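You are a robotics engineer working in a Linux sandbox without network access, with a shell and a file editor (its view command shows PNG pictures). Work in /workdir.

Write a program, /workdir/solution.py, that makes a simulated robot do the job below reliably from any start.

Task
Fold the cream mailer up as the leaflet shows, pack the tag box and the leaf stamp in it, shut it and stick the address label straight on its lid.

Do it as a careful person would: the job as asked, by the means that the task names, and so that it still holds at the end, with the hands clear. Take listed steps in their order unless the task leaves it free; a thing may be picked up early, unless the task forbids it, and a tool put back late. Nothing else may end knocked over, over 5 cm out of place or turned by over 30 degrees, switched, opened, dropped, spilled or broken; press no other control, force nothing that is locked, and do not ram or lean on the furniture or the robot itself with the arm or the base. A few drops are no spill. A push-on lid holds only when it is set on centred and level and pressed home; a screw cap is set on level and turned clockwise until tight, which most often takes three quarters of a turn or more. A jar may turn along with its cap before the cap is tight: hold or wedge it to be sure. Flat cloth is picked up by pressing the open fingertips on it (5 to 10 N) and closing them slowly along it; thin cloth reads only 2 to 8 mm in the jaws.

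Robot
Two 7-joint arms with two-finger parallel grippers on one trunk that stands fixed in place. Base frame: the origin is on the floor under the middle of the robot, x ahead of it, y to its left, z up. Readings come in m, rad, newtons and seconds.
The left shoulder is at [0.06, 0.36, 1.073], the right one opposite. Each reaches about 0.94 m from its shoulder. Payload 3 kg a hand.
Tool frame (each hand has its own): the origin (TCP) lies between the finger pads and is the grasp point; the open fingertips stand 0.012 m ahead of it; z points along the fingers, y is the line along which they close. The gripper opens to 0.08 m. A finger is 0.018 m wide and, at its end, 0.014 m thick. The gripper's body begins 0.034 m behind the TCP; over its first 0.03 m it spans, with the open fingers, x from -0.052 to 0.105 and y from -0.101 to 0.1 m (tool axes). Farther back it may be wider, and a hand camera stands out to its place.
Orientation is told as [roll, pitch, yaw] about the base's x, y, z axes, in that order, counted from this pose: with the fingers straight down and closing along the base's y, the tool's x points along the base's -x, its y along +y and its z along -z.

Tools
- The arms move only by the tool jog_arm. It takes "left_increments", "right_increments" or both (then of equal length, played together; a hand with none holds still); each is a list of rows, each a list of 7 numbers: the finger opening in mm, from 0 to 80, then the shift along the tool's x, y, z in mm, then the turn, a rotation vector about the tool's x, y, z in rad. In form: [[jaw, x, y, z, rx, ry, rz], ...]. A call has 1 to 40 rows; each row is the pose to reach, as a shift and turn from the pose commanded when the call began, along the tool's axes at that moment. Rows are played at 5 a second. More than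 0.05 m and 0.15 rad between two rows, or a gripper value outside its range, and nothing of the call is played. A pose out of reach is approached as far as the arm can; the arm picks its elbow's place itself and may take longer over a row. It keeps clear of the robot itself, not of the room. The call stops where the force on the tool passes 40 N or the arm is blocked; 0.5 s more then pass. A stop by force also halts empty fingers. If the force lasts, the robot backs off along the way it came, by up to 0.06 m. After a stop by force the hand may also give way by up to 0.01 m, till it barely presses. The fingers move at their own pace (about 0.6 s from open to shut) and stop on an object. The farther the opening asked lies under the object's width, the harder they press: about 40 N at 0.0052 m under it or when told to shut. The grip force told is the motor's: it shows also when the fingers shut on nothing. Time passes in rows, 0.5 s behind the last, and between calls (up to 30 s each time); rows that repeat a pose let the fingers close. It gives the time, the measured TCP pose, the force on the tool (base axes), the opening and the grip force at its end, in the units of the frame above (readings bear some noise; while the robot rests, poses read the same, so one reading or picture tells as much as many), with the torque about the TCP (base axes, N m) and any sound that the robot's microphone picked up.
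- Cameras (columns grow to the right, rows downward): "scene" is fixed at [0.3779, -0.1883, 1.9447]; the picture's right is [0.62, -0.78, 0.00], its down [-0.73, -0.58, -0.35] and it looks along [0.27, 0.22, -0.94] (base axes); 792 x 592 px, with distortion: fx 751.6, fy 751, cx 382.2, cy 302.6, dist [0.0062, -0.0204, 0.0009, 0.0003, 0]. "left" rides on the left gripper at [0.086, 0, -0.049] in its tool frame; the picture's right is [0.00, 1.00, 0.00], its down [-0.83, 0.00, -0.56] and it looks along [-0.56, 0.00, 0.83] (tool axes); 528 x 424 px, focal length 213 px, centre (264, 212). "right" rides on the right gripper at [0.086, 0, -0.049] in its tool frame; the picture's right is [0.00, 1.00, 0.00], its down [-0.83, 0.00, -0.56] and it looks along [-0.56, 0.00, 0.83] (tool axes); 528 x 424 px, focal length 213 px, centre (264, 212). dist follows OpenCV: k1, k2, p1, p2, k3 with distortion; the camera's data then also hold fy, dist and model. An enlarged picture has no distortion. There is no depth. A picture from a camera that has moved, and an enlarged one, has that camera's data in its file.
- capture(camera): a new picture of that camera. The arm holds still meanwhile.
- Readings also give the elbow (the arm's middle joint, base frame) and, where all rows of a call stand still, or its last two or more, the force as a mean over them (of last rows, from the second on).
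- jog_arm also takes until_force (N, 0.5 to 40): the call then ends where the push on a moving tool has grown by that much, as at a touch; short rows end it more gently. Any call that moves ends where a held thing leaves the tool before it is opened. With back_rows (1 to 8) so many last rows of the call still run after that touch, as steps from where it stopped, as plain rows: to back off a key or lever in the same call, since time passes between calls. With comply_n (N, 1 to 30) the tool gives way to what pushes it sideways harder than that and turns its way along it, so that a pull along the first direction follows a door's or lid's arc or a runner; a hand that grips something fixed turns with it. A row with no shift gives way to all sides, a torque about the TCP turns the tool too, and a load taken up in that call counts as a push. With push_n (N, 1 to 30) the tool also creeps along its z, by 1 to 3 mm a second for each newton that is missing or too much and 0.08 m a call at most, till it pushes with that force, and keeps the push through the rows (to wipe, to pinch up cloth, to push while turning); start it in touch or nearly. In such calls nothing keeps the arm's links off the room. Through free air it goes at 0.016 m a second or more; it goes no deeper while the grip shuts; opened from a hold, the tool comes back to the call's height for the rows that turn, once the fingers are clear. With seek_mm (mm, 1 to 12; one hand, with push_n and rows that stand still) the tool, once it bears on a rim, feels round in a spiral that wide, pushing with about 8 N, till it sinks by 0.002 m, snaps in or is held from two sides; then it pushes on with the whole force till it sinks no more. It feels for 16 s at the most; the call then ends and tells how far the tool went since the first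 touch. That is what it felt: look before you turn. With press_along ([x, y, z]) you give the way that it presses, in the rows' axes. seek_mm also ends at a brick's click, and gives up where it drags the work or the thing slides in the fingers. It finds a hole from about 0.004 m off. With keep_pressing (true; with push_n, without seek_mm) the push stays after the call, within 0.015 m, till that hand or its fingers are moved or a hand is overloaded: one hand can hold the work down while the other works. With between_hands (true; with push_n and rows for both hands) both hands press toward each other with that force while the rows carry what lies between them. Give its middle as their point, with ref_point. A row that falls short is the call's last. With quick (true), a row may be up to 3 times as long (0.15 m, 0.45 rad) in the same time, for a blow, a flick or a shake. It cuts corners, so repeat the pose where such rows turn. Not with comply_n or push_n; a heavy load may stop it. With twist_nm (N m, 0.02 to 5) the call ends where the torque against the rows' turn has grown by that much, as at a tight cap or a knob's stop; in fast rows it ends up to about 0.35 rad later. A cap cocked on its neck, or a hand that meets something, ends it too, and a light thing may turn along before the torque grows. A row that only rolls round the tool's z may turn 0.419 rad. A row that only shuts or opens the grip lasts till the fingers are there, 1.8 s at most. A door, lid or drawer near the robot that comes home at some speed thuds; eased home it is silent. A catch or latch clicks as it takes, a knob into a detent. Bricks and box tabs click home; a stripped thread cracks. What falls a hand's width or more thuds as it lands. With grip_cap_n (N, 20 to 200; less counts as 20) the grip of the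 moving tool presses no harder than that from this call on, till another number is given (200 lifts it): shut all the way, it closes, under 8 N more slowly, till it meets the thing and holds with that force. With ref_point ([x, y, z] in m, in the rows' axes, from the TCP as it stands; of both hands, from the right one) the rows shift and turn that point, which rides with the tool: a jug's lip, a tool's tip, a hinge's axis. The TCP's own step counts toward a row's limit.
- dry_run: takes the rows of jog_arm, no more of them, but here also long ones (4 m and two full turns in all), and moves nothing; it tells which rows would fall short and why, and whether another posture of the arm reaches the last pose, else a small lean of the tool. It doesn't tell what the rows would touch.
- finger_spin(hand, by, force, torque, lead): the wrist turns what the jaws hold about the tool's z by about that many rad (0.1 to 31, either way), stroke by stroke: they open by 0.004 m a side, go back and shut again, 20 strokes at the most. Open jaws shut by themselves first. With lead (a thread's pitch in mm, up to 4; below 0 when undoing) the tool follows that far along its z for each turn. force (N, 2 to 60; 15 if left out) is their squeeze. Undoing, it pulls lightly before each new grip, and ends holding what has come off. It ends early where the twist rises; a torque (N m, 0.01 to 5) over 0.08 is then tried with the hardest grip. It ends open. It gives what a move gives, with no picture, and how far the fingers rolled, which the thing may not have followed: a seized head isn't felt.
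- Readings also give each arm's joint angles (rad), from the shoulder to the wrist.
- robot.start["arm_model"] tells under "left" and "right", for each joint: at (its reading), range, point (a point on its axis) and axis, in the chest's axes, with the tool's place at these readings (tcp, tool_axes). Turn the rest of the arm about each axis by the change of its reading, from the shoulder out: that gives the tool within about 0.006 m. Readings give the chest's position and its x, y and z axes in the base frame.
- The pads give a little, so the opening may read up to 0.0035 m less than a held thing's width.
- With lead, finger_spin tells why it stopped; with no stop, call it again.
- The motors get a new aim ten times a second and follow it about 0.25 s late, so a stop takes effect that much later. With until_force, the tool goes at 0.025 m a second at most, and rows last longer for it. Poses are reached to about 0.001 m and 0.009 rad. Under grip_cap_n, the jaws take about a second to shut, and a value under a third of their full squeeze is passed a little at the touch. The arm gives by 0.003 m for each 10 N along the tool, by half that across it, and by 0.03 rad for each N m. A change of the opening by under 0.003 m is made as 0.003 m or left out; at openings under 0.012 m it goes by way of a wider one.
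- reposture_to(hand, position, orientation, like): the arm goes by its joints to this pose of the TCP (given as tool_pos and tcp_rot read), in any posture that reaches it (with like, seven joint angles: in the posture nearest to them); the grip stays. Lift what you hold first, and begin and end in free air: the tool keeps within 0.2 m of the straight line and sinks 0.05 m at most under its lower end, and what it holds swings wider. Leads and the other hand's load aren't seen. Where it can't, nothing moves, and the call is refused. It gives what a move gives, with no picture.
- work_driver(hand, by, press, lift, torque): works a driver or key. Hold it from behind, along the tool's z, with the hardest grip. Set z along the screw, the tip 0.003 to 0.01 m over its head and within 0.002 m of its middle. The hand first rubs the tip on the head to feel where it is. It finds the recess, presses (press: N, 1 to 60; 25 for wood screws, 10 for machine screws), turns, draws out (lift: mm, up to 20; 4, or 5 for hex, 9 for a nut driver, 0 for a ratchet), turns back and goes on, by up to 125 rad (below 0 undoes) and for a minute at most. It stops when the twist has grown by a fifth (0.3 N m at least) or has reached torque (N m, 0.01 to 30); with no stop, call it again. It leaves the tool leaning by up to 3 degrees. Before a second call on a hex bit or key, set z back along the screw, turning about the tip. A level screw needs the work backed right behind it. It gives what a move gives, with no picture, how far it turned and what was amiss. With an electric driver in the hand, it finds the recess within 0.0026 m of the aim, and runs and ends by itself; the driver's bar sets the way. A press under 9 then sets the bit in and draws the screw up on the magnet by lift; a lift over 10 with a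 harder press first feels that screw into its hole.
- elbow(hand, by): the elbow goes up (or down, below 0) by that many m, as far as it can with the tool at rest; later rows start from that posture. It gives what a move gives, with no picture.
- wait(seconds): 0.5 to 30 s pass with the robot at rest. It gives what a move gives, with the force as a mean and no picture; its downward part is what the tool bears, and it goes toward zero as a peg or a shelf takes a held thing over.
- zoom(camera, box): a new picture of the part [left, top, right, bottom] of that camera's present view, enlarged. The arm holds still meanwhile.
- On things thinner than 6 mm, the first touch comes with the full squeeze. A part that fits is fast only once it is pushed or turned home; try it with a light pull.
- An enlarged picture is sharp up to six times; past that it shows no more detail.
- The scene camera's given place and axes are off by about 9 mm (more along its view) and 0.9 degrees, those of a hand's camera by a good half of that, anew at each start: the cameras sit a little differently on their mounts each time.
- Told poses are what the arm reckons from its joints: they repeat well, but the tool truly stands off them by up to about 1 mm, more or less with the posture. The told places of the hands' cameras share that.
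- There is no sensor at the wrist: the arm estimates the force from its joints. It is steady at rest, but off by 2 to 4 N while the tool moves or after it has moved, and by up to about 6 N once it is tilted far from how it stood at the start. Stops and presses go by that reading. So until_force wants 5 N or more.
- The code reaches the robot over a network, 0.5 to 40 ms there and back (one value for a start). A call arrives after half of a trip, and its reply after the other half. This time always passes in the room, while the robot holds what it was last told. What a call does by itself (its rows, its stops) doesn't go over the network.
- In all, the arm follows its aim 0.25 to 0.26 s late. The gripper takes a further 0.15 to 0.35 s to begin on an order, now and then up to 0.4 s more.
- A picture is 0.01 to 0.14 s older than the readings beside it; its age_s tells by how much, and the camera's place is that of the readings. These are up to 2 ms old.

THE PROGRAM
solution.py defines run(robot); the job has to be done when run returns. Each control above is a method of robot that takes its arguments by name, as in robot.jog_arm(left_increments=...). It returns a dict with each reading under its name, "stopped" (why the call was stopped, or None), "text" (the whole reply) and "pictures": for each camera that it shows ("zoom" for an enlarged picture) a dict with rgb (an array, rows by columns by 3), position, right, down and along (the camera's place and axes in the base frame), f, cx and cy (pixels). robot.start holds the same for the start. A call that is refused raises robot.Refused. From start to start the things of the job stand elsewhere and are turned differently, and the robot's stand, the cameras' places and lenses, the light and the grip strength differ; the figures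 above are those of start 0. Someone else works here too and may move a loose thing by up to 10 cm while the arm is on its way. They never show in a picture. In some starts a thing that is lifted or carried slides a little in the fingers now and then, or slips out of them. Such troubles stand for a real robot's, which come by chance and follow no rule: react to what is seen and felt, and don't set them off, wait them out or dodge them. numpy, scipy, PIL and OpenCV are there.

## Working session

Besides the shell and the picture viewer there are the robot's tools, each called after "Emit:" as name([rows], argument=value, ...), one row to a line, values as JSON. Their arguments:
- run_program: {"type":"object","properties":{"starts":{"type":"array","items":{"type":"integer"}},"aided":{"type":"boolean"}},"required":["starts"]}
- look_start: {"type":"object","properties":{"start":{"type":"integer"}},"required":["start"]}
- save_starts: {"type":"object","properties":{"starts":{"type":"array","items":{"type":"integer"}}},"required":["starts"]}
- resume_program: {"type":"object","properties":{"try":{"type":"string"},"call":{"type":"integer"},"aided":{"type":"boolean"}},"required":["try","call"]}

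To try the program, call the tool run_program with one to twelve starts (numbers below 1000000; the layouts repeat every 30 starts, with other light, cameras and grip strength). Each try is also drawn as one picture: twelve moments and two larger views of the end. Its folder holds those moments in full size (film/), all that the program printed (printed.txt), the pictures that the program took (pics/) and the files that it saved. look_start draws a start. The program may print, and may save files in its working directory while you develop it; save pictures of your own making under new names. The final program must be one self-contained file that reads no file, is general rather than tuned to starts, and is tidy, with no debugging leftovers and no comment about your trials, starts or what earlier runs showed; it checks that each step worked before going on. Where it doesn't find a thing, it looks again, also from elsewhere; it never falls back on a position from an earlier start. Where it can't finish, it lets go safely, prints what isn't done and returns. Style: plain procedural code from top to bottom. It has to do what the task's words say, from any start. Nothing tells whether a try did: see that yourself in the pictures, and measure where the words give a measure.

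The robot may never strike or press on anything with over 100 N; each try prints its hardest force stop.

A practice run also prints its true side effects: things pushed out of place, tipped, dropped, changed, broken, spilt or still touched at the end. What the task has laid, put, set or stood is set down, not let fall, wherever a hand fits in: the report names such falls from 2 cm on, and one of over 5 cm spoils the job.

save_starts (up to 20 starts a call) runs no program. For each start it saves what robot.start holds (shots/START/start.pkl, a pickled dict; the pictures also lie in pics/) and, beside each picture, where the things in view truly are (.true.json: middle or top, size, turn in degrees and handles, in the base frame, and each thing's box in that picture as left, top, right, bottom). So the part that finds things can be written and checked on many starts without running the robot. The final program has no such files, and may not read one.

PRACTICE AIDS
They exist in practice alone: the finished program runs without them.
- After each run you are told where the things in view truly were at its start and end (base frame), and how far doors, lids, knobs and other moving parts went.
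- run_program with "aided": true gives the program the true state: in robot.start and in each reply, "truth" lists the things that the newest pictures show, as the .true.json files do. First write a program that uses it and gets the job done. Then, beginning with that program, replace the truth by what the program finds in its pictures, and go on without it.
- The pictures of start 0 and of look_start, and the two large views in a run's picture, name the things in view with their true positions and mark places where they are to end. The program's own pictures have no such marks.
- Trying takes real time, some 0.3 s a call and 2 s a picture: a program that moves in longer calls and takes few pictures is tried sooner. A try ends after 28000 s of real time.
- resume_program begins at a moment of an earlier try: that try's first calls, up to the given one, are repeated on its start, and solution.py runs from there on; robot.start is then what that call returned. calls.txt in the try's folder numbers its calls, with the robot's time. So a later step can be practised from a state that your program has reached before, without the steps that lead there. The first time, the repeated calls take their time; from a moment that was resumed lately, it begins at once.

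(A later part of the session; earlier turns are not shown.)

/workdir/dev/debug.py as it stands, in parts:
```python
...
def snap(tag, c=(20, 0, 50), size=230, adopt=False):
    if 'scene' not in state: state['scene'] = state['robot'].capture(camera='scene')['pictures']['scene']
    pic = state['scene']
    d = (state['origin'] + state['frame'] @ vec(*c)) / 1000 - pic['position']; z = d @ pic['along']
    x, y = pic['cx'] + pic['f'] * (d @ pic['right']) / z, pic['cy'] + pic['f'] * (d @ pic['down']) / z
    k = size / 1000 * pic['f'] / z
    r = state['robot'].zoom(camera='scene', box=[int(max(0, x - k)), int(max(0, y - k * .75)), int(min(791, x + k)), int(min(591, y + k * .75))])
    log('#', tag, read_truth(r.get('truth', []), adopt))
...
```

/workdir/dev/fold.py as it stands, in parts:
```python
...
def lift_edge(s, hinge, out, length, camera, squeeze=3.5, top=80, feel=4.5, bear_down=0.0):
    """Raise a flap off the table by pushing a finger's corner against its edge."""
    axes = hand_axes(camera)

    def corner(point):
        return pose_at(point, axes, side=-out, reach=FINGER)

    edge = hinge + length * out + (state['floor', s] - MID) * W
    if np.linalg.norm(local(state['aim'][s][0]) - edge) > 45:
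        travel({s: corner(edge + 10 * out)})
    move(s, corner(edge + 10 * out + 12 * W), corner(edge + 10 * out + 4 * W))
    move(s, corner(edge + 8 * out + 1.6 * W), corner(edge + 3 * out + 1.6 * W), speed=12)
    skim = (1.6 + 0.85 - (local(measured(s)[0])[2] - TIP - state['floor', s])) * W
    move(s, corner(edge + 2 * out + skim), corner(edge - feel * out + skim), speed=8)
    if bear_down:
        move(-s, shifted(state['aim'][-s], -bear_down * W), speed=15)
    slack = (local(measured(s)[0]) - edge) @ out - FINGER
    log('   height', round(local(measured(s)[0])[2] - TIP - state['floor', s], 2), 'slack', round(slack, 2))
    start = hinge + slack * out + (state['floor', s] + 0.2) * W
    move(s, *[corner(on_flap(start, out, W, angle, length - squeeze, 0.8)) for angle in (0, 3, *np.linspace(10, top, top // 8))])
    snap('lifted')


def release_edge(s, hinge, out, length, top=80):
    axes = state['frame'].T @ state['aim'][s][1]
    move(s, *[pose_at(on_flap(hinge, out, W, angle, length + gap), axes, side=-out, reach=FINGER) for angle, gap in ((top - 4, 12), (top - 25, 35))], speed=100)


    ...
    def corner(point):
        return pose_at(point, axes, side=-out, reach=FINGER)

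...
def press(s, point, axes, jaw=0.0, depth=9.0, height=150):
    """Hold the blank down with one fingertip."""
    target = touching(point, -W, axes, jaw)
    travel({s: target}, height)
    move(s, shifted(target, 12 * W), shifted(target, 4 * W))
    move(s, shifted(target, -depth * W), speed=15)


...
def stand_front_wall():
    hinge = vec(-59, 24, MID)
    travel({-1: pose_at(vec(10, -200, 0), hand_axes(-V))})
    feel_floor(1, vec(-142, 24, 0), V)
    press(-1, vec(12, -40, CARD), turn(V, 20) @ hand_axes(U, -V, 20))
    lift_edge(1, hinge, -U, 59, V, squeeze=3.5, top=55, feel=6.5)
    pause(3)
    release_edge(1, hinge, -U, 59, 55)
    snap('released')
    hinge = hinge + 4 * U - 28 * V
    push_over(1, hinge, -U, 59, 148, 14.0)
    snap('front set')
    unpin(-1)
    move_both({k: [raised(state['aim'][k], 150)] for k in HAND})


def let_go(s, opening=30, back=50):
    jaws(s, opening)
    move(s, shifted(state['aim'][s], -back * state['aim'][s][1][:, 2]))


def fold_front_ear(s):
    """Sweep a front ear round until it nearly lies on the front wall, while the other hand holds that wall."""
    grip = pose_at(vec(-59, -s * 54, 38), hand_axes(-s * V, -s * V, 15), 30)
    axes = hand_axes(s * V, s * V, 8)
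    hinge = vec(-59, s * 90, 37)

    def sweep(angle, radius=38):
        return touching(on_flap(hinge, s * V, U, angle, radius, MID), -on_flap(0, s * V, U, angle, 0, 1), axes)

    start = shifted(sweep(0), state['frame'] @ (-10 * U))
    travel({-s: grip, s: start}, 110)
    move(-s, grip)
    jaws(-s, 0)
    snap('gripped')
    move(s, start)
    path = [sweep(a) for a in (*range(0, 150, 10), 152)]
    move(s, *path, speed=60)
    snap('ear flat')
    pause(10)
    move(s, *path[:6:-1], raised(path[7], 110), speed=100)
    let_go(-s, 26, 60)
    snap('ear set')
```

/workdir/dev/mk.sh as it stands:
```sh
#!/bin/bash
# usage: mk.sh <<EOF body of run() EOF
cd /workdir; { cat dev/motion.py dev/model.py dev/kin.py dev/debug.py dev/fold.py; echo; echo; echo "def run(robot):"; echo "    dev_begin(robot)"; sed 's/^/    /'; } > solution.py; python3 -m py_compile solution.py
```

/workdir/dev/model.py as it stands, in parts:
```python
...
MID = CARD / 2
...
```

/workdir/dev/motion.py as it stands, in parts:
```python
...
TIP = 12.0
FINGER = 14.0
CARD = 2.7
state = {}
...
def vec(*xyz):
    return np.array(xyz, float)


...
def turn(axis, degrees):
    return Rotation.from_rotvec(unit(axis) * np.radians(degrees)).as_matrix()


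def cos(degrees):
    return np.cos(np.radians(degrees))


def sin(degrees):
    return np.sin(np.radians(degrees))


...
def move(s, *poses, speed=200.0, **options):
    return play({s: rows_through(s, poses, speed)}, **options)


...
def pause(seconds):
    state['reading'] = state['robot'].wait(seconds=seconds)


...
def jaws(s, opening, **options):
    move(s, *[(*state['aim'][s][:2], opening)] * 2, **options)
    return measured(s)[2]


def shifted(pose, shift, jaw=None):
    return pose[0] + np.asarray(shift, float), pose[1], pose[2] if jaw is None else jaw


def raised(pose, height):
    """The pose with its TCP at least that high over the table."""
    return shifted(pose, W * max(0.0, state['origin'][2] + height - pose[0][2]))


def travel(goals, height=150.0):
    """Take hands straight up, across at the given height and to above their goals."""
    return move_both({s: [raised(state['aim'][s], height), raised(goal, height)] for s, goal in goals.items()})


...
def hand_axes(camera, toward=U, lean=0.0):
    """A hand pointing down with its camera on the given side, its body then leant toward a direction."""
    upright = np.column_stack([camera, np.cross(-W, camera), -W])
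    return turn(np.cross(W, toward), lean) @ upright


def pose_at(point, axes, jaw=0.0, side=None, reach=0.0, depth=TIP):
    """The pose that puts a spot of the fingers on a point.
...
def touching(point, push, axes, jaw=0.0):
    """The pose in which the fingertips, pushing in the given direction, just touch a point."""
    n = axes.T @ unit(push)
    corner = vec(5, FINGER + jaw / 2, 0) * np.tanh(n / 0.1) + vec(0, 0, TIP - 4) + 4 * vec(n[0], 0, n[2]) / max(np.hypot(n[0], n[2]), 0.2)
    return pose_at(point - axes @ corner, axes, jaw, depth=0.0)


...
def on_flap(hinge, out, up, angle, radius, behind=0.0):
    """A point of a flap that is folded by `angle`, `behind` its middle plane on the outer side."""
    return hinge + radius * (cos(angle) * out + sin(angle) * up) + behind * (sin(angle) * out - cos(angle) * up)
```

```bash
cd /workdir; python3 - <<'E'
import re
p='dev/fold.py'; t=open(p).read()
t=t.replace("skim = (1.6 + 0.85 - (local","skim = (1.6 + 0.5 - (local")
t=t.replace("press(-1, vec(12, -40, CARD), turn(V, 20) @ hand_axes(U, -V, 20))","press(-1, vec(10, -40, CARD), turn(V, 20) @ hand_axes(U, -V, 20), depth=11.5)")
t=t.replace("lift_edge(1, hinge, -U, 59, V, squeeze=3.5, top=55, feel=6.5)","lift_edge(1, hinge, -U, 59, V, squeeze=5.5, top=50, feel=10)")
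t=t.replace("release_edge(1, hinge, -U, 59, 55)","release_edge(1, hinge, -U, 59, 50)")
open(p,'w').write(t)
E
dev/mk.sh <<'E'
stand_front_wall()
snap('F', adopt=True)
fold_front_ear(1)
snap('Lfe', adopt=True)
E
```

```text
(no output)
```

Emit:
resume_program(try="024_start2", call=64, aided=true)

```text
start 2: the program ran to its end; ended at 209 s after 41 calls; force stops 0; side effects: none; picture: runs/041_start2/film.png
truly, at the start (base frame, m): cream mailer middle [0.508, 0.133, 0.741], turned -90.0 degrees; tag box middle [0.445, -0.241, 0.757], turned 5.0 degrees; cream mailer inside top [0.512, 0.133, 0.743], turned -90.0 degrees; leaf stamp middle [0.454, -0.341, 0.758], turned -81.0 degrees; address label middle [0.58, -0.279, 0.824], turned -85.0 degrees; label feeder middle [0.63, -0.275, 0.786], turned -85.0 degrees; brown project board middle [0.544, -0.283, 0.744], turned -85.0 degrees; cream mailer right outer wall middle [0.508, 0.01, 0.741], turned to -0.0 degrees (shut 90.0, open 0.0); cream mailer back wall middle [0.597, 0.132, 0.741], turned to -0.0 degrees (shut 90.0, open 0.0); cream mailer front wall middle [0.42, 0.133, 0.741], turned to 0.0 degrees (shut 90.0, open 0.0); cream mailer right wall top middle [0.508, -0.023, 0.741], turned to 0.0 degrees (shut 90.0, open 0.0); cream mailer right back ear middle [0.595, 0.016, 0.741], turned to 0.0 degrees (shut 90.0, open 0.0); cream mailer right front ear middle [0.421, 0.017, 0.741], turned to -0.0 degrees (shut 90.0, open 0.0); cream mailer right inner wall middle [0.508, -0.055, 0.741], turned to 0.0 degrees (shut 90.0, open 0.0); cream mailer left outer wall middle [0.509, 0.256, 0.741], turned to -0.0 degrees (shut 90.0, open 0.0); cream mailer lid middle [0.684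, 0.132, 0.741], turned to -0.0 degrees (shut 90.0, open 0.0)
truly, at the end (base frame, m): cream mailer middle [0.514, 0.132, 0.742], turned -92.0 degrees; tag box middle [0.445, -0.241, 0.757], turned 5.0 degrees; cream mailer inside top [0.518, 0.132, 0.743], turned -92.0 degrees; leaf stamp middle [0.454, -0.341, 0.758], turned -81.0 degrees; address label middle [0.58, -0.279, 0.824], turned -85.0 degrees; cream mailer left front ear middle [0.483, 0.224, 0.771], turned to 88.7 degrees (shut 90.0, open 0.0); cream mailer right front ear middle [0.445, 0.019, 0.769], turned to -9.4 degrees (shut 90.0, open 0.0); cream mailer front wall middle [0.454, 0.134, 0.771], turned to 86.3 degrees (shut 90.0, open 0.0); cream mailer left outer wall middle [0.519, 0.255, 0.742], turned to 0.0 degrees (shut 90.0, open 0.0); cream mailer left inner wall middle [0.521, 0.314, 0.76], turned to 38.6 degrees (shut 90.0, open 0.0); cream mailer left wall top middle [0.52, 0.288, 0.742], turned to 1.4 degrees (shut 90.0, open 0.0); cream mailer right outer wall middle [0.51, 0.009, 0.742], turned to 0.1 degrees (shut 90.0, open 0.0); cream mailer right wall top middle [0.509, -0.023, 0.742], turned to 1.1 degrees (shut 90.0, open 0.0); cream mailer left back ear middle [0.605, 0.219, 0.768], turned to 90.4 degrees (shut 90.0, open 0.0); cream mailer right inner wall middle [0.508, -0.048, 0.761], turned to 40.8 degrees (shut 90.0, open 0.0); cream mailer right back ear middle [0.598, 0.039, 0.768], turned to 89.8 degrees (shut 90.0, open 0.0)
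truly, parts that move: cream mailer right outer wall turns from 90 (shut) to 0 (open) degrees: -0 at the start, -0 to 0.1 on the way, 0.1 at the end; cream mailer back wall turns from 90 (shut) to 0 (open) degrees: -0 at the start, -0 to -0 on the way, -0 at the end; cream mailer front wall turns from 90 (shut) to 0 (open) degrees: 0 at the start, 0 to 144.4 on the way, 86.3 at the end; cream mailer right wall top turns from 90 (shut) to 0 (open) degrees: 0 at the start, 0 to 1.1 on the way, 1.1 at the end; cream mailer right back ear turns from 90 (shut) to 0 (open) degrees: 0 at the start, 0 to 90 on the way, 89.8 at the end; cream mailer right front ear turns from 90 (shut) to 0 (open) degrees: -0 at the start, -22.5 to -0 on the way, -9.4 at the end; cream mailer right inner wall turns from 90 (shut) to 0 (open) degrees: 0 at the start, 0 to 41.2 on the way, 40.8 at the end; cream mailer left outer wall turns from 90 (shut) to 0 (open) degrees: -0 at the start, -0 to 0.1 on the way, 0 at the end
```

```bash
cd /workdir; cut -c1-170 $(ls -d runs/* | tail -1)/log.txt
```

```text
# begin d[0. 0.] dyaw 0.0 z0 tilt 0 Lbe=91 Li=39 Rbe=90 Ri=41
  t128 R[   9 -200  150]
  t130 L[-141   24  150]
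  t131 L[-141   23   16]
  t132 L[-141   23   14]
  t134 L[-141   24   13] e[ 0.9 -0.5  2.2] F[-1  0  7]
  t134 L[-141   24   15]
  t138 R[  8 -30 150] e[-1.3  0.6  0.3]
  t139 R[  8 -31  24] e[-1.3 -0.2  0.2]
  t141 R[  9 -31  18] e[-0.8 -0.2  9.9] F[-4 -3 25]
  t142 L[-141   24   16] (rF[-5 -4 25])
  t143 L[-134   23   14] (rF[-5 -4 25])
  t145 L[-125   25   13] e[-3.2  0.6 -0.7] F[-11   3   4] (rF[-2 -3 23])
   height 0.4 slack -6.77
  t148 L[-105   25   55] e[-3.4  1.   0.6] F[-11   5   4] (rF[ 0 -1 22]) GAP11
# lifted d[7. 0.] dyaw -1.5 z0 tilt 0 F=46 Lbe=90 Rbe=90 Ri=41
  t152 L[-158   24   54] (rF[ 0 -1 23])
# released d[7. 0.] dyaw -1.5 z0 tilt 0 F=22 Lbe=90 Rbe=90 Ri=41
  t156 L[-128   -5   16] (rF[-1 -1 23])
  t161 L[-26  -5  41] e[-1.5 -1.1  4.3] F[-7  1 11] (rF[ 0  0 22]) GAP5
# flat d[7. 0.] dyaw -1.5 z0 tilt 0 F=143 Lbe=90 Lfe=-15 Rbe=90 Rfe=-15 Ri=41
  t178 L[-99  -4  83] (rF[ 0  0 22])
# front set d[7. 0.] dyaw -1.5 z0 tilt 0 F=86 Lbe=90 Lfe=-9 Rbe=90 Rfe=-9 Ri=41
  t180 R[  8 -31  23]
  t182 L[-99  -4 150] R[  8 -31 149]
# F d[5. 0.] dyaw -1.8 z1 tilt 0 F=86 Lbe=90 Lfe=-9 Rbe=90 Rfe=-9 Ri=41
  t185 R[-60 -58 109] F[1 3 4] j30.1 L[-83 129 110] e[ 1.3 -0.3 -0.2]
  t186 R[-60 -58  49] j30.1
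  t188 R[-60 -58  49] j2.8
# gripped d[-1. -1.] dyaw -0.0 z1 tilt 0 F=90 Lfe=-9 Li=39 Rbe=90 Rfe=-9 Ri=41
  t189 L[-83 128  44] e[ 1.3 -0.7 -0.7]
  t193 L[-25  67  44] e[ 1.2 -0.2  0.3]
# ear flat d[-1. -0.] dyaw 0.3 z1 tilt 0 F=90 Lbe=90 Lfe=148 Li=39 Rfe=-9 Ri=41
  t206 L[-37 114 110]
  t208 R[-60 -58  49] j25.7
  t209 R[-60 -73 107] j25.7
# ear set d[-1. -1.] dyaw -0.0 z1 tilt 0 F=86 Lbe=90 Lfe=89 Li=39 Rbe=90 Rfe=-9 Ri=41
# Lfe d[-1. -1.] dyaw -0.0 z1 tilt 0 F=86 Lbe=90 Lfe=89 Li=39 Rbe=90 Rfe=-9 Ri=41
```

```bash
cd /workdir; sed -n '/^def run/,$p' runs/019_start2/solution.py | cut -c1-220 | tail -42; grep '^#' runs/019_start2/log.txt | cut -c1-170; grep '^#' runs/020_start2/log.txt | cut -c1-170
```

```text
def run(robot):
    init(robot); truth_frame(robot.start['truth'])
    s=1; W='left'; H='right'
    a=np.radians(25)
    RH=axesR(D(0,s*np.sin(a),-np.cos(a)), D(-s,0,0))
    print('holder cam dir', RH[:,0])
    RR=axesR(D(0,0,-1), D(0,1,0))
    def Rt(t): return Rot.from_rotvec(D(-s,0,0)*np.radians(t)).as_matrix()@RR
    def pose(v,w,t=0,jaw=0,off=14):  # v outward; tip point at inward tool offset
        R=Rt(t); return (tip(0,s*v,w,R)+s*R[:,1]*off/1000,R,jaw)
    def sn(t): snap(t,(0,s*110,50),150)
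    play({H:route(H,[(tip(-10,-s*75,150,RH),RH,0),(tip(-10,-s*75,15,RH),RH,0)]),W:route(W,[pose(226,200),pose(226,15)])})
    go(H,tip(-10,-s*75,-2,RH),step=0.004); show(H)
    play({W:route(W,[pose(226,0.5)],step=0.004)}); show(W)
    def arc(a,pre=3): a=np.radians(a); return 159+(58-pre)*np.cos(a)+0.9*np.sin(a), 1.4-0.9*np.cos(a)+(58-pre)*np.sin(a)
    play({W:route(W,[pose(*arc(0))],step=0.003)}); show(W)
    play({W:[pose(*arc(a)) for a in list(np.linspace(0,30,9)[1:])+list(np.linspace(30,75,10)[1:])]}); show(W); sn('a75')
    robot.wait(seconds=6)
    play({W:route(W,[pose(175,70),pose(215,90)],step=0.02)}); sn('rel')
    def inl(r,jaw): a=np.radians(60); return pose(159+r*np.cos(a),2+r*np.sin(a),25,jaw,0)
    play({W:route(W,[inl(85,70),inl(85,70),inl(36,70)],step=0.02)}); show(W); sn('over')
    play({W:[inl(36,0)]*2}); show(W); sn('grip')
    def chain(a,b,jaw=0):
        A=np.radians([a,(a+b)/2,b]); L=np.array([59,7,36]); return pose(93+L@np.cos(A),1.4+L@np.sin(A),90-b,jaw,0)
    play({W:[chain(90*k,65+25*k) for k in np.linspace(0,1,14)[1:]]}); show(W); sn('up')
    robot.wait(seconds=6)
    p=chain(90,90,50)
    play({W:[p]*3+line(p,pose(120,140,0,50,0),0.02)}); sn('rel')
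    play({W:route(W,[pose(190,135,0,70,49),pose(190,88,0,70,49),pose(95,105,0,70,49)],step=0.02)}); show(W); sn('push')
    def arc(a,r,jaw,off): a=np.radians(a); return pose(90-r*np.sin(a)+3*np.cos(a),60+r*np.cos(a)+3*np.sin(a),0,jaw,off)
    play({W:[arc(a,45+a/90*7,70,49) for a in np.linspace(0,90,10)[1:]]}); show(W); sn('a90')
    def jw(a): return float(np.clip(38*np.sin(np.radians(a))+3*abs(np.cos(np.radians(a)))+6,0,70))
    play({W:[arc(a,38,jw(a)+(135-a)*.4,(jw(a)+(135-a)*.4)/2) for a in np.linspace(90,135,7)[1:]]}); show(W); sn('a135')
    r=play({W:[arc(a,38,jw(a),jw(a)/2) for a in np.linspace(135,165,7)[1:]]}); show(W); sn('a165'); heard(r)
    r=play({W:[pose(90,24,0,8,0)]*4}); show(W); sn('pinch'); heard(r)
    r=play({W:[pose(90,24,0,0,0)]*4}); show(W); sn('pinch'); heard(r)
    play({W:[pose(90,24,0,30,0)]*3}); sn('open')
    play({W:route(W,[pose(90,120,0,30,0),pose(200,120,0,30,0)],step=0.02)}); sn('off')
```

View /workdir/runs/041_start2/film.png

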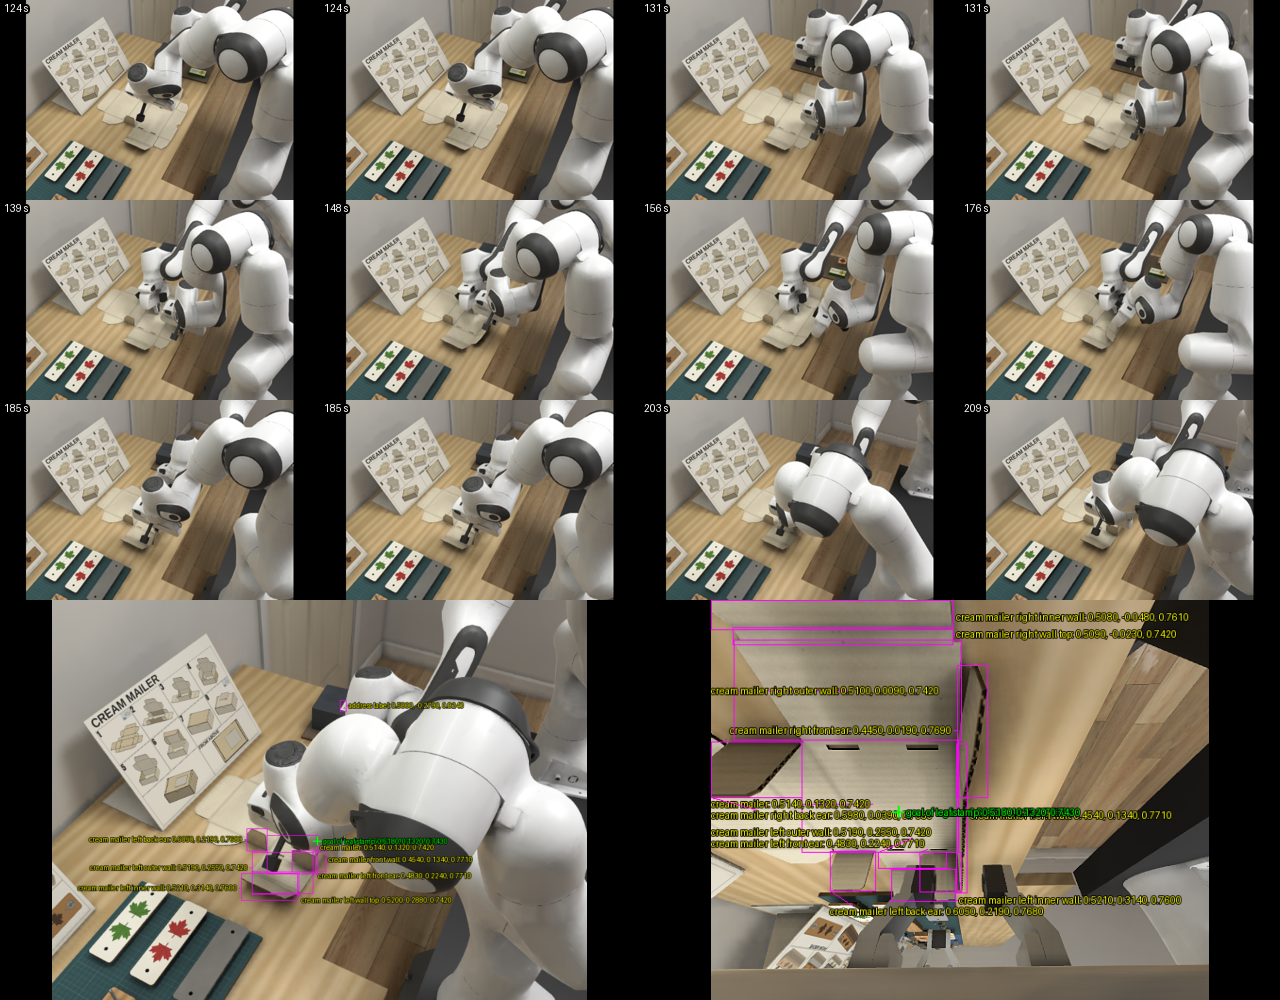

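```bash
cd /workdir
cat >> dev/fold.py <<'E'


def swing_back_wall(s, start, end, lean):
    """Grip a standing back ear and turn it, with the wall, about the wall's crease."""
    def held(angle, jaw):
        return pose_at(on_flap(vec(59, s * 90, MID), U, W, angle, 33, -41), hand_axes(-U, U, lean + start - angle), jaw, depth=0.0)

    grip = held(start, 34)
    move(s, shifted(grip, -40 * grip[1][:, 2]), grip, speed=120)
    jaws(s, 0)
    move(s, *[held(angle, 0) for angle in np.linspace(start, end, 13)], speed=60)


def hold_lid(s):
    """Grip the upright lid by its top corner."""
    grip = pose_at(vec(62, s * 86, 158), hand_axes(s * V, s * V, 48), 64, depth=0.0)
    move(s, shifted(grip, -70 * grip[1][:, 2]), grip, speed=150)
    jaws(s, 0)


def roll_over(s):
    """Stand a side wall up and roll it over the ears."""
    hinge = vec(-6, s * 93, MID)

    def pulled(outer, inner, jaw=0.0, radius=36):
        point = hinge
        for angle, length in ((outer, 59), ((outer + inner) / 2, 7), (inner, radius)):
            point = on_flap(point, s * V, W, angle, length)
        return pose_at(point, hand_axes(-U, s * V, 90 - inner), jaw, depth=TIP)

    upright = hand_axes(-U)

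    def inner_finger(v, w, jaw, reach):
        return pose_at(vec(-6, s * v, w), upright, jaw, side=-s * V, reach=jaw / 2 + reach)

    grip = shifted(pulled(0, 64, 70), -2 * W)
    above = shifted(grip, -50 * grip[1][:, 2])
    move(s, raised(state['aim'][s], 150), raised(above, 150), above, grip)
    jaws(s, 0)
    snap('inner gripped')
    move(s, *[pulled(outer, min(64 + outer, 112)) for outer in range(0, 91, 6)], speed=80)
    snap('chain up')
    pause(4)
    jaws(s, 60)
    move(s, inner_finger(75, 135, 70, FINGER), inner_finger(165, 135, 70, FINGER), inner_finger(165, 88, 70, FINGER))
    snap('behind')
    top = vec(0, 90, 60)

    def over(angle, radius, jaw, reach):
        _, v, w = on_flap(top, W, -V, angle, radius, 3)
        return inner_finger(v, w, jaw, reach)

    move(s, *[over(a, 45 + a / 13, 70, FINGER) for a in range(0, 91, 10)], speed=80)
    snap('a90')
    move(s, *[over(a, 38, min(70, 38 * sin(a) + 3 * abs(cos(a)) + 6 + 0.4 * max(135 - a, 0)), 0) for a in np.linspace(90, 135, 7)], speed=60)
    snap('a135')
    move(s, *[over(a, 38, 38 * sin(a) + 3 * abs(cos(a)) + 6, 0) for a in np.linspace(135, 165, 7)], speed=60)
    snap('a165')
    move(s, *[pose_at(vec(-6, s * 89.5, 24), upright, 11)] * 3)
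    snap('pinch')
    move(s, pose_at(vec(-6, s * 89.5, 12), upright, 11), speed=10)
    snap('pressed')
    jaws(s, 6)
    snap('pinch 2')
    let_go(s, 30, 90)
    snap('rolled')
E
dev/mk.sh <<'E'
state['arm_log']=True
fold_front_ear(-1)
snap('Rfe', adopt=True)
travel({1: pose_at(vec(120,90,0), hand_axes(-U,U,20),34), -1: pose_at(vec(62,-200,0), hand_axes(-V,-V,48),64)}, 190)
swing_back_wall(1, 0, 58, 46)
snap('stage1'); pause(3)
jaws(1,34); snap('rel')
swing_back_wall(1, 30, 86, 46)
snap('stage2')
hold_lid(-1); snap('lid held')
move(-1, shifted(state['aim'][-1], -8*W), speed=15); snap('down')
let_go(1, 34, 60); snap('handed')
roll_over(1)
E
```

```text
(no output)
```

Emit:
resume_program(try="041_start2", call=41, aided=true)

```text
start 2: the program ran to its end; ended at 166 s after 59 calls; force stops 0; side effects: none; picture: runs/042_start2/film.png
truly, at the start (base frame, m): cream mailer middle [0.508, 0.133, 0.741], turned -90.0 degrees; tag box middle [0.445, -0.241, 0.757], turned 5.0 degrees; cream mailer inside top [0.512, 0.133, 0.743], turned -90.0 degrees; leaf stamp middle [0.454, -0.341, 0.758], turned -81.0 degrees; address label middle [0.58, -0.279, 0.824], turned -85.0 degrees; label feeder middle [0.63, -0.275, 0.786], turned -85.0 degrees; brown project board middle [0.544, -0.283, 0.744], turned -85.0 degrees; cream mailer right outer wall middle [0.508, 0.01, 0.741], turned to -0.0 degrees (shut 90.0, open 0.0); cream mailer back wall middle [0.597, 0.132, 0.741], turned to -0.0 degrees (shut 90.0, open 0.0); cream mailer front wall middle [0.42, 0.133, 0.741], turned to 0.0 degrees (shut 90.0, open 0.0); cream mailer right wall top middle [0.508, -0.023, 0.741], turned to 0.0 degrees (shut 90.0, open 0.0); cream mailer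 right back ear middle [0.595, 0.016, 0.741], turned to 0.0 degrees (shut 90.0, open 0.0); cream mailer right front ear middle [0.421, 0.017, 0.741], turned to -0.0 degrees (shut 90.0, open 0.0); cream mailer right inner wall middle [0.508, -0.055, 0.741], turned to 0.0 degrees (shut 90.0, open 0.0); cream mailer left outer wall middle [0.509, 0.256, 0.741], turned to -0.0 degrees (shut 90.0, open 0.0); cream mailer lid middle [0.684, 0.132, 0.741], turned to -0.0 degrees (shut 90.0, open 0.0)
truly, at the end (base frame, m): cream mailer middle [0.486, 0.043, 0.753], turned -86.0 degrees; tag box middle [0.445, -0.241, 0.757], turned 5.0 degrees; cream mailer inside top [0.49, 0.043, 0.754], turned -86.0 degrees; address label middle [0.58, -0.279, 0.824], turned -85.0 degrees; cream mailer left inner wall middle [0.476, 0.221, 0.775], turned to 45.0 degrees (shut 90.0, open 0.0); cream mailer left wall top middle [0.474, 0.198, 0.754], turned to 2.3 degrees (shut 90.0, open 0.0); cream mailer left outer wall middle [0.476, 0.165, 0.753], turned to 0.4 degrees (shut 90.0, open 0.0); cream mailer left back ear middle [0.558, 0.139, 0.774], turned to 89.3 degrees (shut 90.0, open 0.0); cream mailer back wall middle [0.572, 0.049, 0.748], turned to 24.3 degrees (shut 90.0, open 0.0); cream mailer lid middle [0.657, 0.056, 0.768], turned to -0.5 degrees (shut 90.0, open 0.0); cream mailer left front ear middle [0.392, 0.152, 0.77], turned to 0.1 degrees (shut 90.0, open 0.0); cream mailer left lid wing middle [0.65, 0.159, 0.768], turned to -0.0 degrees (shut 90.0, open 0.0); cream mailer right lid wing middle [0.665, -0.048, 0.768], turned to 0.6 degrees (shut 90.0, open 0.0); cream mailer right back ear middle [0.579, -0.067, 0.749], turned to 1.0 degrees (shut 90.0, open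 0.0); cream mailer tuck flap middle [0.737, 0.062, 0.786], turned to 0.1 degrees (shut 90.0, open 0.0); cream mailer right outer wall middle [0.495, -0.08, 0.753], turned to 0.8 degrees (shut 90.0, open 0.0)
truly, parts that move: cream mailer right outer wall turns from 90 (shut) to 0 (open) degrees: -0 at the start, -0 to 1 on the way, 0.8 at the end; cream mailer back wall turns from 90 (shut) to 0 (open) degrees: -0 at the start, -0 to 57.5 on the way, 24.3 at the end; cream mailer front wall turns from 90 (shut) to 0 (open) degrees: 0 at the start, 0 to 0.5 on the way, 0.5 at the end; cream mailer right wall top turns from 90 (shut) to 0 (open) degrees: 0 at the start, 0 to 0 on the way, -0 at the end; cream mailer right back ear turns from 90 (shut) to 0 (open) degrees: 0 at the start, 0 to 1.2 on the way, 1 at the end; cream mailer right front ear turns from 90 (shut) to 0 (open) degrees: -0 at the start, -0 to -0 on the way, 0 at the end; cream mailer right inner wall turns from 90 (shut) to 0 (open) degrees: 0 at the start, 0 to 0 on the way, -0 at the end; cream mailer left outer wall turns from 90 (shut) to 0 (open) degrees: -0 at the start, -0.1 to 10.1 on the way, 0.4 at the end
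```

```bash
cd /workdir; cut -c1-190 $(ls -d runs/* | tail -1)/log.txt
```

```text
# begin d[0. 0.] dyaw 0.0 z0 tilt 0 Lbe=91
  t79 L[-59  57 102] e[ 0.3  0.2 -8.5] j30.1 R[ -84 -128  110] e[ 0.   1.3 -0.5] sw2/0.7,0.3,-1.8 sw3/0.1,0.4,-0.9 arms228(3.9,3.9)
  t80 L[-59  57  41] e[-0.3 -0.1 -8.4] j30.1 sw6/0.9,0.2,-2.0 sw3/0.1,0.4,-0.9 arms227(1.9,3.8)
  t81 L[-59  57  41] e[-0.3 -0.  -8.5] sw6/0.9,0.2,-2.0 sw3/0.1,0.4,-0.9 arms227(1.9,3.8)
# gripped d[-1. -0.] dyaw 0.0 z1 tilt 0 Lbe=91 Li=39
  t82 R[ -85 -128   45] e[-0.3  1.6  0.2] sw6/0.9,0.2,-2.0 sw4/0.2,0.2,-1.0 arms227(3.9,3.9)
  t86 R[-26 -65  44] e[-0.4  1.7 -0.1] sw6/0.9,0.2,-2.0 sw6/0.0,0.4,-0.8 arms167(3.9,3.9)
# ear flat d[-1. -0.] dyaw 0.0 z1 tilt 0 Li=39
  t100 R[ -38 -114  109] e[-0.3  0.8 -1.4] sw6/0.9,0.2,-2.0 sw5/0.0,0.4,-0.9 arms223(3.9,3.9)
  t101 L[-59  57  41] e[-0.2  0.1 -8.5] j26.0 sw6/0.9,0.2,-2.0 sw5/0.0,0.4,-0.9 arms223(3.8,3.9)
  t103 L[-58  72  99] e[ 1.3 -0.1 -8.5] j26.0 sw2/0.7,0.3,-1.9 sw5/0.0,0.4,-0.9 arms227(3.9,3.9)
# ear set d[-1. -0.] dyaw 0.0 z1 tilt 0 Lbe=91 Li=39
# Rfe d[-1. -0.] dyaw 0.0 z1 tilt 0 Lbe=91 Li=39
  t108 L[125  91 180] e[ 0.5  1.3 -9.6] j34.1 R[  62 -207  190] e[-0.2  1.5  0.1] j64.5 sw2/0.0,1.3,0.2 sw7/1.2,0.7,-2.2 arms386(3.9,3.9)
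  t110 L[92 90 34] e[-0.1 -0.3 -8.6] j34.1 sw4/0.1,1.6,0.2 sw7/1.2,0.7,-2.2 arms405(1.9,3.9)
  t111 L[91 91 34] e[-0.7  0.6 -8.6] j2.5 sw4/0.1,1.6,0.2 sw7/1.2,0.7,-2.2 arms405(1.9,3.9)
  t114 L[42 90 46] e[ 0.4  0.4 -5.5] F[3 1 8] j2.5 sw-3/-0.1,0.0,0.4 sw7/1.2,0.7,-2.2 arms379(3.1,3.9)
# stage1 d[-5. -1.] dyaw 1.3 z0 tilt 0 B=58 Lbe=89 Li=39
  t119 L[42 91 46] e[ 0.7  0.6 -5.4] j33.5 sw-3/-0.1,0.0,0.4 sw7/1.2,0.7,-2.2 arms378(3.1,3.9)
# rel d[-1. -1.] dyaw 1.3 z26 tilt 25 B=25 Lbe=89 Li=39
  t122 L[67 90 45] e[ 0.   0.1 -8.6] j33.5 sw4/0.1,1.5,0.2 sw7/1.2,0.7,-2.2 arms400(1.9,3.9)
  t123 L[67 90 45] e[ 0.1  0.1 -8.7] j2.5 sw4/0.1,1.5,0.2 sw7/1.2,0.7,-2.2 arms400(1.9,3.9)
  t126 L[23 90 38] e[ 2.4 -0.2  1.3] ea1.3 F[ 2  1 22] j2.5 sw-3/-0.1,0.0,0.4 sw7/1.2,0.7,-2.2 arms382(2.9,3.9)
# stage2 d[-8. -1.] dyaw 0.3 z1 tilt 0 B=57 Lbe=90 Li=39
  t128 R[ 61 -84 158] e[-0.6  2.1 -0.3] j64.5 (lF[ 1  0 22]) sw-3/-0.1,0.0,0.4 sw14/1.2,0.5,-2.1 arms261(3.3,3.9)
  t130 R[ 61 -84 158] e[-0.5  1.5 -0.5] F[2 2 3] (lF[ 0  1 22]) sw-3/-0.1,0.0,0.4 sw15/1.2,0.5,-2.1 arms260(3.3,3.9)
# lid held d[-8. -1.] dyaw 0.3 z1 tilt 0 B=57 Lbe=90 Li=39
  t131 R[ 61 -85 150] e[-0.7  1.4 -0.1] F[2 4 3] (lF[ 1  1 22]) sw-3/-0.1,0.0,0.4 sw15/1.2,0.5,-2.1 arms260(3.3,3.9)
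# down d[-8. -1.] dyaw 0.3 z1 tilt 0 B=58 Lbe=90 Li=39
  t133 L[23 90 38] e[2.7 0.  0.6] j33.5 (rF[2 4 2]) sw-3/-0.1,0.0,0.4 sw15/1.2,0.5,-2.1 arms260(3.3,3.9)
  t134 L[10 91 87] e[-0.4  0.9 -9.5] j33.5 (rF[2 5 1]) sw-2/-0.1,0.1,0.4 sw15/1.2,0.5,-2.1 arms261(3.8,3.9)
# handed d[-3. -1.] dyaw 1.2 z27 tilt 27 B=26 Lbe=89 Li=39
  t136 L[ -6 179  37] e[-0.3  0.3 -9.5] j69.8 sw0/1.0,0.5,-0.9 sw15/1.2,0.5,-2.1 arms387(1.9,3.9)
  t138 L[ -6 178  40] e[ 0.3 -1.1 -6.1] F[-1 -4  8] j2.8 sw0/1.0,0.6,-0.9 sw15/1.2,0.5,-2.1 arms389(1.9,3.9)
# inner gripped d[-12.   -3.1] dyaw 0.0 z1 tilt 0 B=25 Lbe=89 Li=61
  t142 L[ -6  74 103] e[ 0.   0.2 -8.3] j2.5 sw-11/-0.2,0.7,0.6 sw15/1.2,0.5,-2.1 arms187(3.1,3.9)
# chain up d[-13.7 -64.1] dyaw 0.3 z22 tilt 10 B=25 Lbe=89 Li=81 Lo=10 Lt=11
  t148 L[ -6  74 103] e[ 0.   0.2 -8.4] j60.1 sw-11/-0.2,0.7,0.6 sw15/1.2,0.5,-2.1 arms187(3.1,3.9)
  t150 L[ -5 215  91] e[ 0.6  0.8 -9.1] j70.1 sw-7/0.3,0.4,-0.2 sw15/1.2,0.5,-2.1 arms381(3.7,3.9)
# behind d[ -8.5 -97. ] dyaw 2.5 z23 tilt 22 B=23 Lbe=89 Li=45 Lt=2
  t154 L[-6 88 66] e[-0.1  0.5 -8.9] j70.1 sw-8/0.4,0.4,-0.0 sw15/1.2,0.5,-2.1 arms257(3.5,3.9)
# a90 d[ -8.5 -97. ] dyaw 2.5 z23 tilt 22 B=23 Lbe=89 Li=45 Lt=2
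  t156 L[-6 79 38] e[ 0.1  0.3 -8.8] j35.0 sw-9/0.5,0.3,-0.0 sw15/1.2,0.5,-2.1 arms249(3.3,3.9)
# a135 d[ -8.5 -97. ] dyaw 2.1 z22 tilt 21 B=23 Lbe=89 Li=44 Lt=2
  t158 L[-6 86 27] e[ 0.3 -0.2 -8.7] j18.3 sw-8/0.5,0.3,-0.1 sw15/1.2,0.5,-2.1 arms255(3.2,3.9)
# a165 d[-13.5 -91.1] dyaw 0.3 z1 tilt 0 B=24 Lbe=89 Li=49
  t160 L[-6 89 28] e[ 0.3 -0.1 -7.8] j10.9 sw-8/0.5,0.3,-0.1 sw15/1.2,0.5,-2.1 arms258(3.2,3.9)
# pinch d[-13.6 -80.1] dyaw 0.3 z0 tilt 0 B=24 Lbe=89 Li=62 Lt=4
  t162 L[-5 88 22] e[ 0.9 -1.  -2.2] F[-2 -3 17] j11.5 sw-8/0.5,0.3,-0.1 sw15/1.2,0.5,-2.1 arms259(3.1,3.9)
# pressed d[-14.6 -80.1] dyaw 0.3 z1 tilt 0 B=24 Lbe=89 Li=65
  t163 L[-5 88 22] e[ 0.9 -1.3 -2. ] F[-2 -2 18] j10.9 sw-8/0.5,0.3,-0.1 sw15/1.2,0.5,-2.1 arms259(3.1,3.9)
# pinch 2 d[-14.6 -80.1] dyaw 0.3 z1 tilt 0 B=24 Lbe=89 Li=65
  t165 L[-5 88 23] j30.4 sw-8/0.6,0.3,-0.1 sw15/1.2,0.5,-2.1 arms260(3.1,3.9)
  t166 L[ -6  90 105] e[-0.4  0.3 -9.3] j30.4 sw-6/0.3,0.4,0.1 sw15/1.2,0.5,-2.1 arms258(3.9,3.9)
# rolled d[-22.5 -90.1] dyaw 4.3 z12 tilt 11 B=24 Lbe=89 Li=45 Lt=2
```

```bash
cd /workdir; tail -32 runs/041_start2/calls.txt | cut -c1-60 | tr '\n' ';'
```

```text
74 138.9 s jog_arm;75 140.6 s jog_arm;76 141.5 s jog_arm;77 143.1 s jog_arm;78 145.4 s jog_arm;79 147.5 s jog_arm;80 147.5 s zoom;81 151.1 s wait;82 152.4 s jog_arm;83 152.4 s zoom;84 155.7 s jog_arm;85 161.1 s jog_arm;86 161.1 s zoom;87 175.7 s wait;88 178.0 s jog_arm;89 178.0 s zoom;90 179.7 s jog_arm;91 182.2 s jog_arm;92 182.3 s zoom;93 185.4 s jog_arm;94 186.3 s jog_arm;95 187.7 s jog_arm;96 187.7 s zoom;97 188.7 s jog_arm;98 192.8 s jog_arm;99 192.9 s zoom;100 203.4 s wait;101 206.5 s jog_arm;102 207.9 s jog_arm;103 208.9 s jog_arm;104 209.0 s zoom;105 209.0 s zoom;
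```

```bash
cd /workdir; python3 - <<'E'
p='dev/fold.py'; t=open(p).read()
a=t.index('def fold_front_ear'); b=t.index('def swing_back_wall')
t=t[:a]+'''def fold_front_ear(s):
    """Sweep a front ear round until it nearly lies on the front wall, while the other hand holds that wall."""
    grip = pose_at(vec(-59, -s * 54, 38), hand_axes(-s * V, -s * V, 15), 30)
    axes = hand_axes(s * V, s * V, 8)
    hinge = vec(-59, s * 90, 37)

    def sweep(angle, radius=38):
        return touching(on_flap(hinge, s * V, U, angle, radius, MID), -on_flap(0, s * V, U, angle, 0, 1), axes)

    start = shifted(sweep(0), state['frame'] @ (-18 * U))
    travel({-s: grip, s: start}, 110)
    move(-s, grip)
    jaws(-s, 0)
    move(s, start)
    path = [sweep(a) for a in (*range(0, 150, 10), 153)]
    move(s, *path, speed=60)
    snap('ear flat')
    pause(10)
    move(s, *path[:6:-1], raised(path[7], 110), speed=100)
    snap('ear set')


'''+t[b:]
open(p,'w').write(t)
E
dev/mk.sh <<'E'
fold_front_ear(-1)
let_go(1, 26, 60)
fold_front_ear(1)
travel({1: pose_at(vec(120,90,0), hand_axes(-U,U,20),34)}, 130)
swing_back_wall(1, 0, 58, 46)
snap('stage1'); pause(3)
jaws(1,34); snap('rel')
swing_back_wall(1, 28, 86, 46)
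snap('stage2')
let_go(-1, 26, 60)
travel({-1: pose_at(vec(30,-200,0), hand_axes(-V,-V,48),64)}, 190)
hold_lid(-1); snap('lid held')
move(-1, shifted(state['aim'][-1], -8*W), speed=15); snap('down')
let_go(1, 34, 60); snap('handed')
roll_over(1)
E
```

```text
(no output)
```

Emit:
resume_program(try="041_start2", call=92, aided=true)

```text
start 2: the program ran to its end; ended at 298 s after 69 calls; force stops 0; side effects: order box lid is still touched; order box right dust is still touched; picture: runs/043_start2/film.png
truly, at the start (base frame, m): cream mailer middle [0.508, 0.133, 0.741], turned -90.0 degrees; tag box middle [0.445, -0.241, 0.757], turned 5.0 degrees; cream mailer inside top [0.512, 0.133, 0.743], turned -90.0 degrees; leaf stamp middle [0.454, -0.341, 0.758], turned -81.0 degrees; address label middle [0.58, -0.279, 0.824], turned -85.0 degrees; label feeder middle [0.63, -0.275, 0.786], turned -85.0 degrees; brown project board middle [0.544, -0.283, 0.744], turned -85.0 degrees; cream mailer right outer wall middle [0.508, 0.01, 0.741], turned to -0.0 degrees (shut 90.0, open 0.0); cream mailer back wall middle [0.597, 0.132, 0.741], turned to -0.0 degrees (shut 90.0, open 0.0); cream mailer front wall middle [0.42, 0.133, 0.741], turned to 0.0 degrees (shut 90.0, open 0.0); cream mailer right wall top middle [0.508, -0.023, 0.741], turned to 0.0 degrees (shut 90.0, open 0.0); cream mailer right back ear middle [0.595, 0.016, 0.741], turned to 0.0 degrees (shut 90.0, open 0.0); cream mailer right front ear middle [0.421, 0.017, 0.741], turned to -0.0 degrees (shut 90.0, open 0.0); cream mailer right inner wall middle [0.508, -0.055, 0.741], turned to 0.0 degrees (shut 90.0, open 0.0); cream mailer left outer wall middle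 [0.509, 0.256, 0.741], turned to -0.0 degrees (shut 90.0, open 0.0); cream mailer lid middle [0.684, 0.132, 0.741], turned to -0.0 degrees (shut 90.0, open 0.0)
truly, at the end (base frame, m): cream mailer middle [0.508, 0.135, 0.742], turned -92.0 degrees; tag box middle [0.445, -0.241, 0.757], turned 5.0 degrees; cream mailer inside top [0.512, 0.135, 0.743], turned -92.0 degrees; leaf stamp middle [0.454, -0.341, 0.758], turned -81.0 degrees; address label middle [0.58, -0.279, 0.824], turned -85.0 degrees; cream mailer right lid wing middle [0.575, 0.028, 0.858], turned to -0.4 degrees (shut 90.0, open 0.0); cream mailer left inner wall middle [0.513, 0.24, 0.808], turned to 71.9 degrees (shut 90.0, open 0.0); cream mailer left lid wing middle [0.583, 0.235, 0.858], turned to 0.0 degrees (shut 90.0, open 0.0); cream mailer left wall top middle [0.514, 0.265, 0.791], turned to 27.9 degrees (shut 90.0, open 0.0); cream mailer left back ear middle [0.551, 0.224, 0.774], turned to 87.8 degrees (shut 90.0, open 0.0); cream mailer left front ear middle [0.477, 0.226, 0.772], turned to 90.0 degrees (shut 90.0, open 0.0); cream mailer left outer wall middle [0.513, 0.246, 0.765], turned to 51.5 degrees (shut 90.0, open 0.0); cream mailer lid middle [0.579, 0.132, 0.857], turned to 11.9 degrees (shut 90.0, open 0.0); cream mailer tuck flap middle [0.579, 0.132, 0.94], turned to -0.0 degrees (shut 90.0, open 0.0); cream mailer right back ear middle [0.544, 0.043, 0.774], turned to 89.6 degrees (shut 90.0, open 0.0); cream mailer front wall middle [0.447, 0.137, 0.771], turned to 85.1 degrees (shut 90.0, open 0.0)
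truly, parts that move: cream mailer right outer wall turns from 90 (shut) to 0 (open) degrees: -0 at the start, -0 to 0.1 on the way, 0.1 at the end; cream mailer back wall turns from 90 (shut) to 0 (open) degrees: -0 at the start, -0 to 81.6 on the way, 81.2 at the end; cream mailer front wall turns from 90 (shut) to 0 (open) degrees: 0 at the start, 0 to 144.4 on the way, 85.1 at the end; cream mailer right wall top turns from 90 (shut) to 0 (open) degrees: 0 at the start, 0 to 1.1 on the way, 1.1 at the end; cream mailer right back ear turns from 90 (shut) to 0 (open) degrees: 0 at the start, 0 to 90 on the way, 89.6 at the end; cream mailer right front ear turns from 90 (shut) to 0 (open) degrees: -0 at the start, -22.5 to 151 on the way, 89.8 at the end; cream mailer right inner wall turns from 90 (shut) to 0 (open) degrees: 0 at the start, 0 to 41.2 on the way, 40.7 at the end; cream mailer left outer wall turns from 90 (shut) to 0 (open) degrees: -0 at the start, -0 to 91.2 on the way, 51.5 at the end
```

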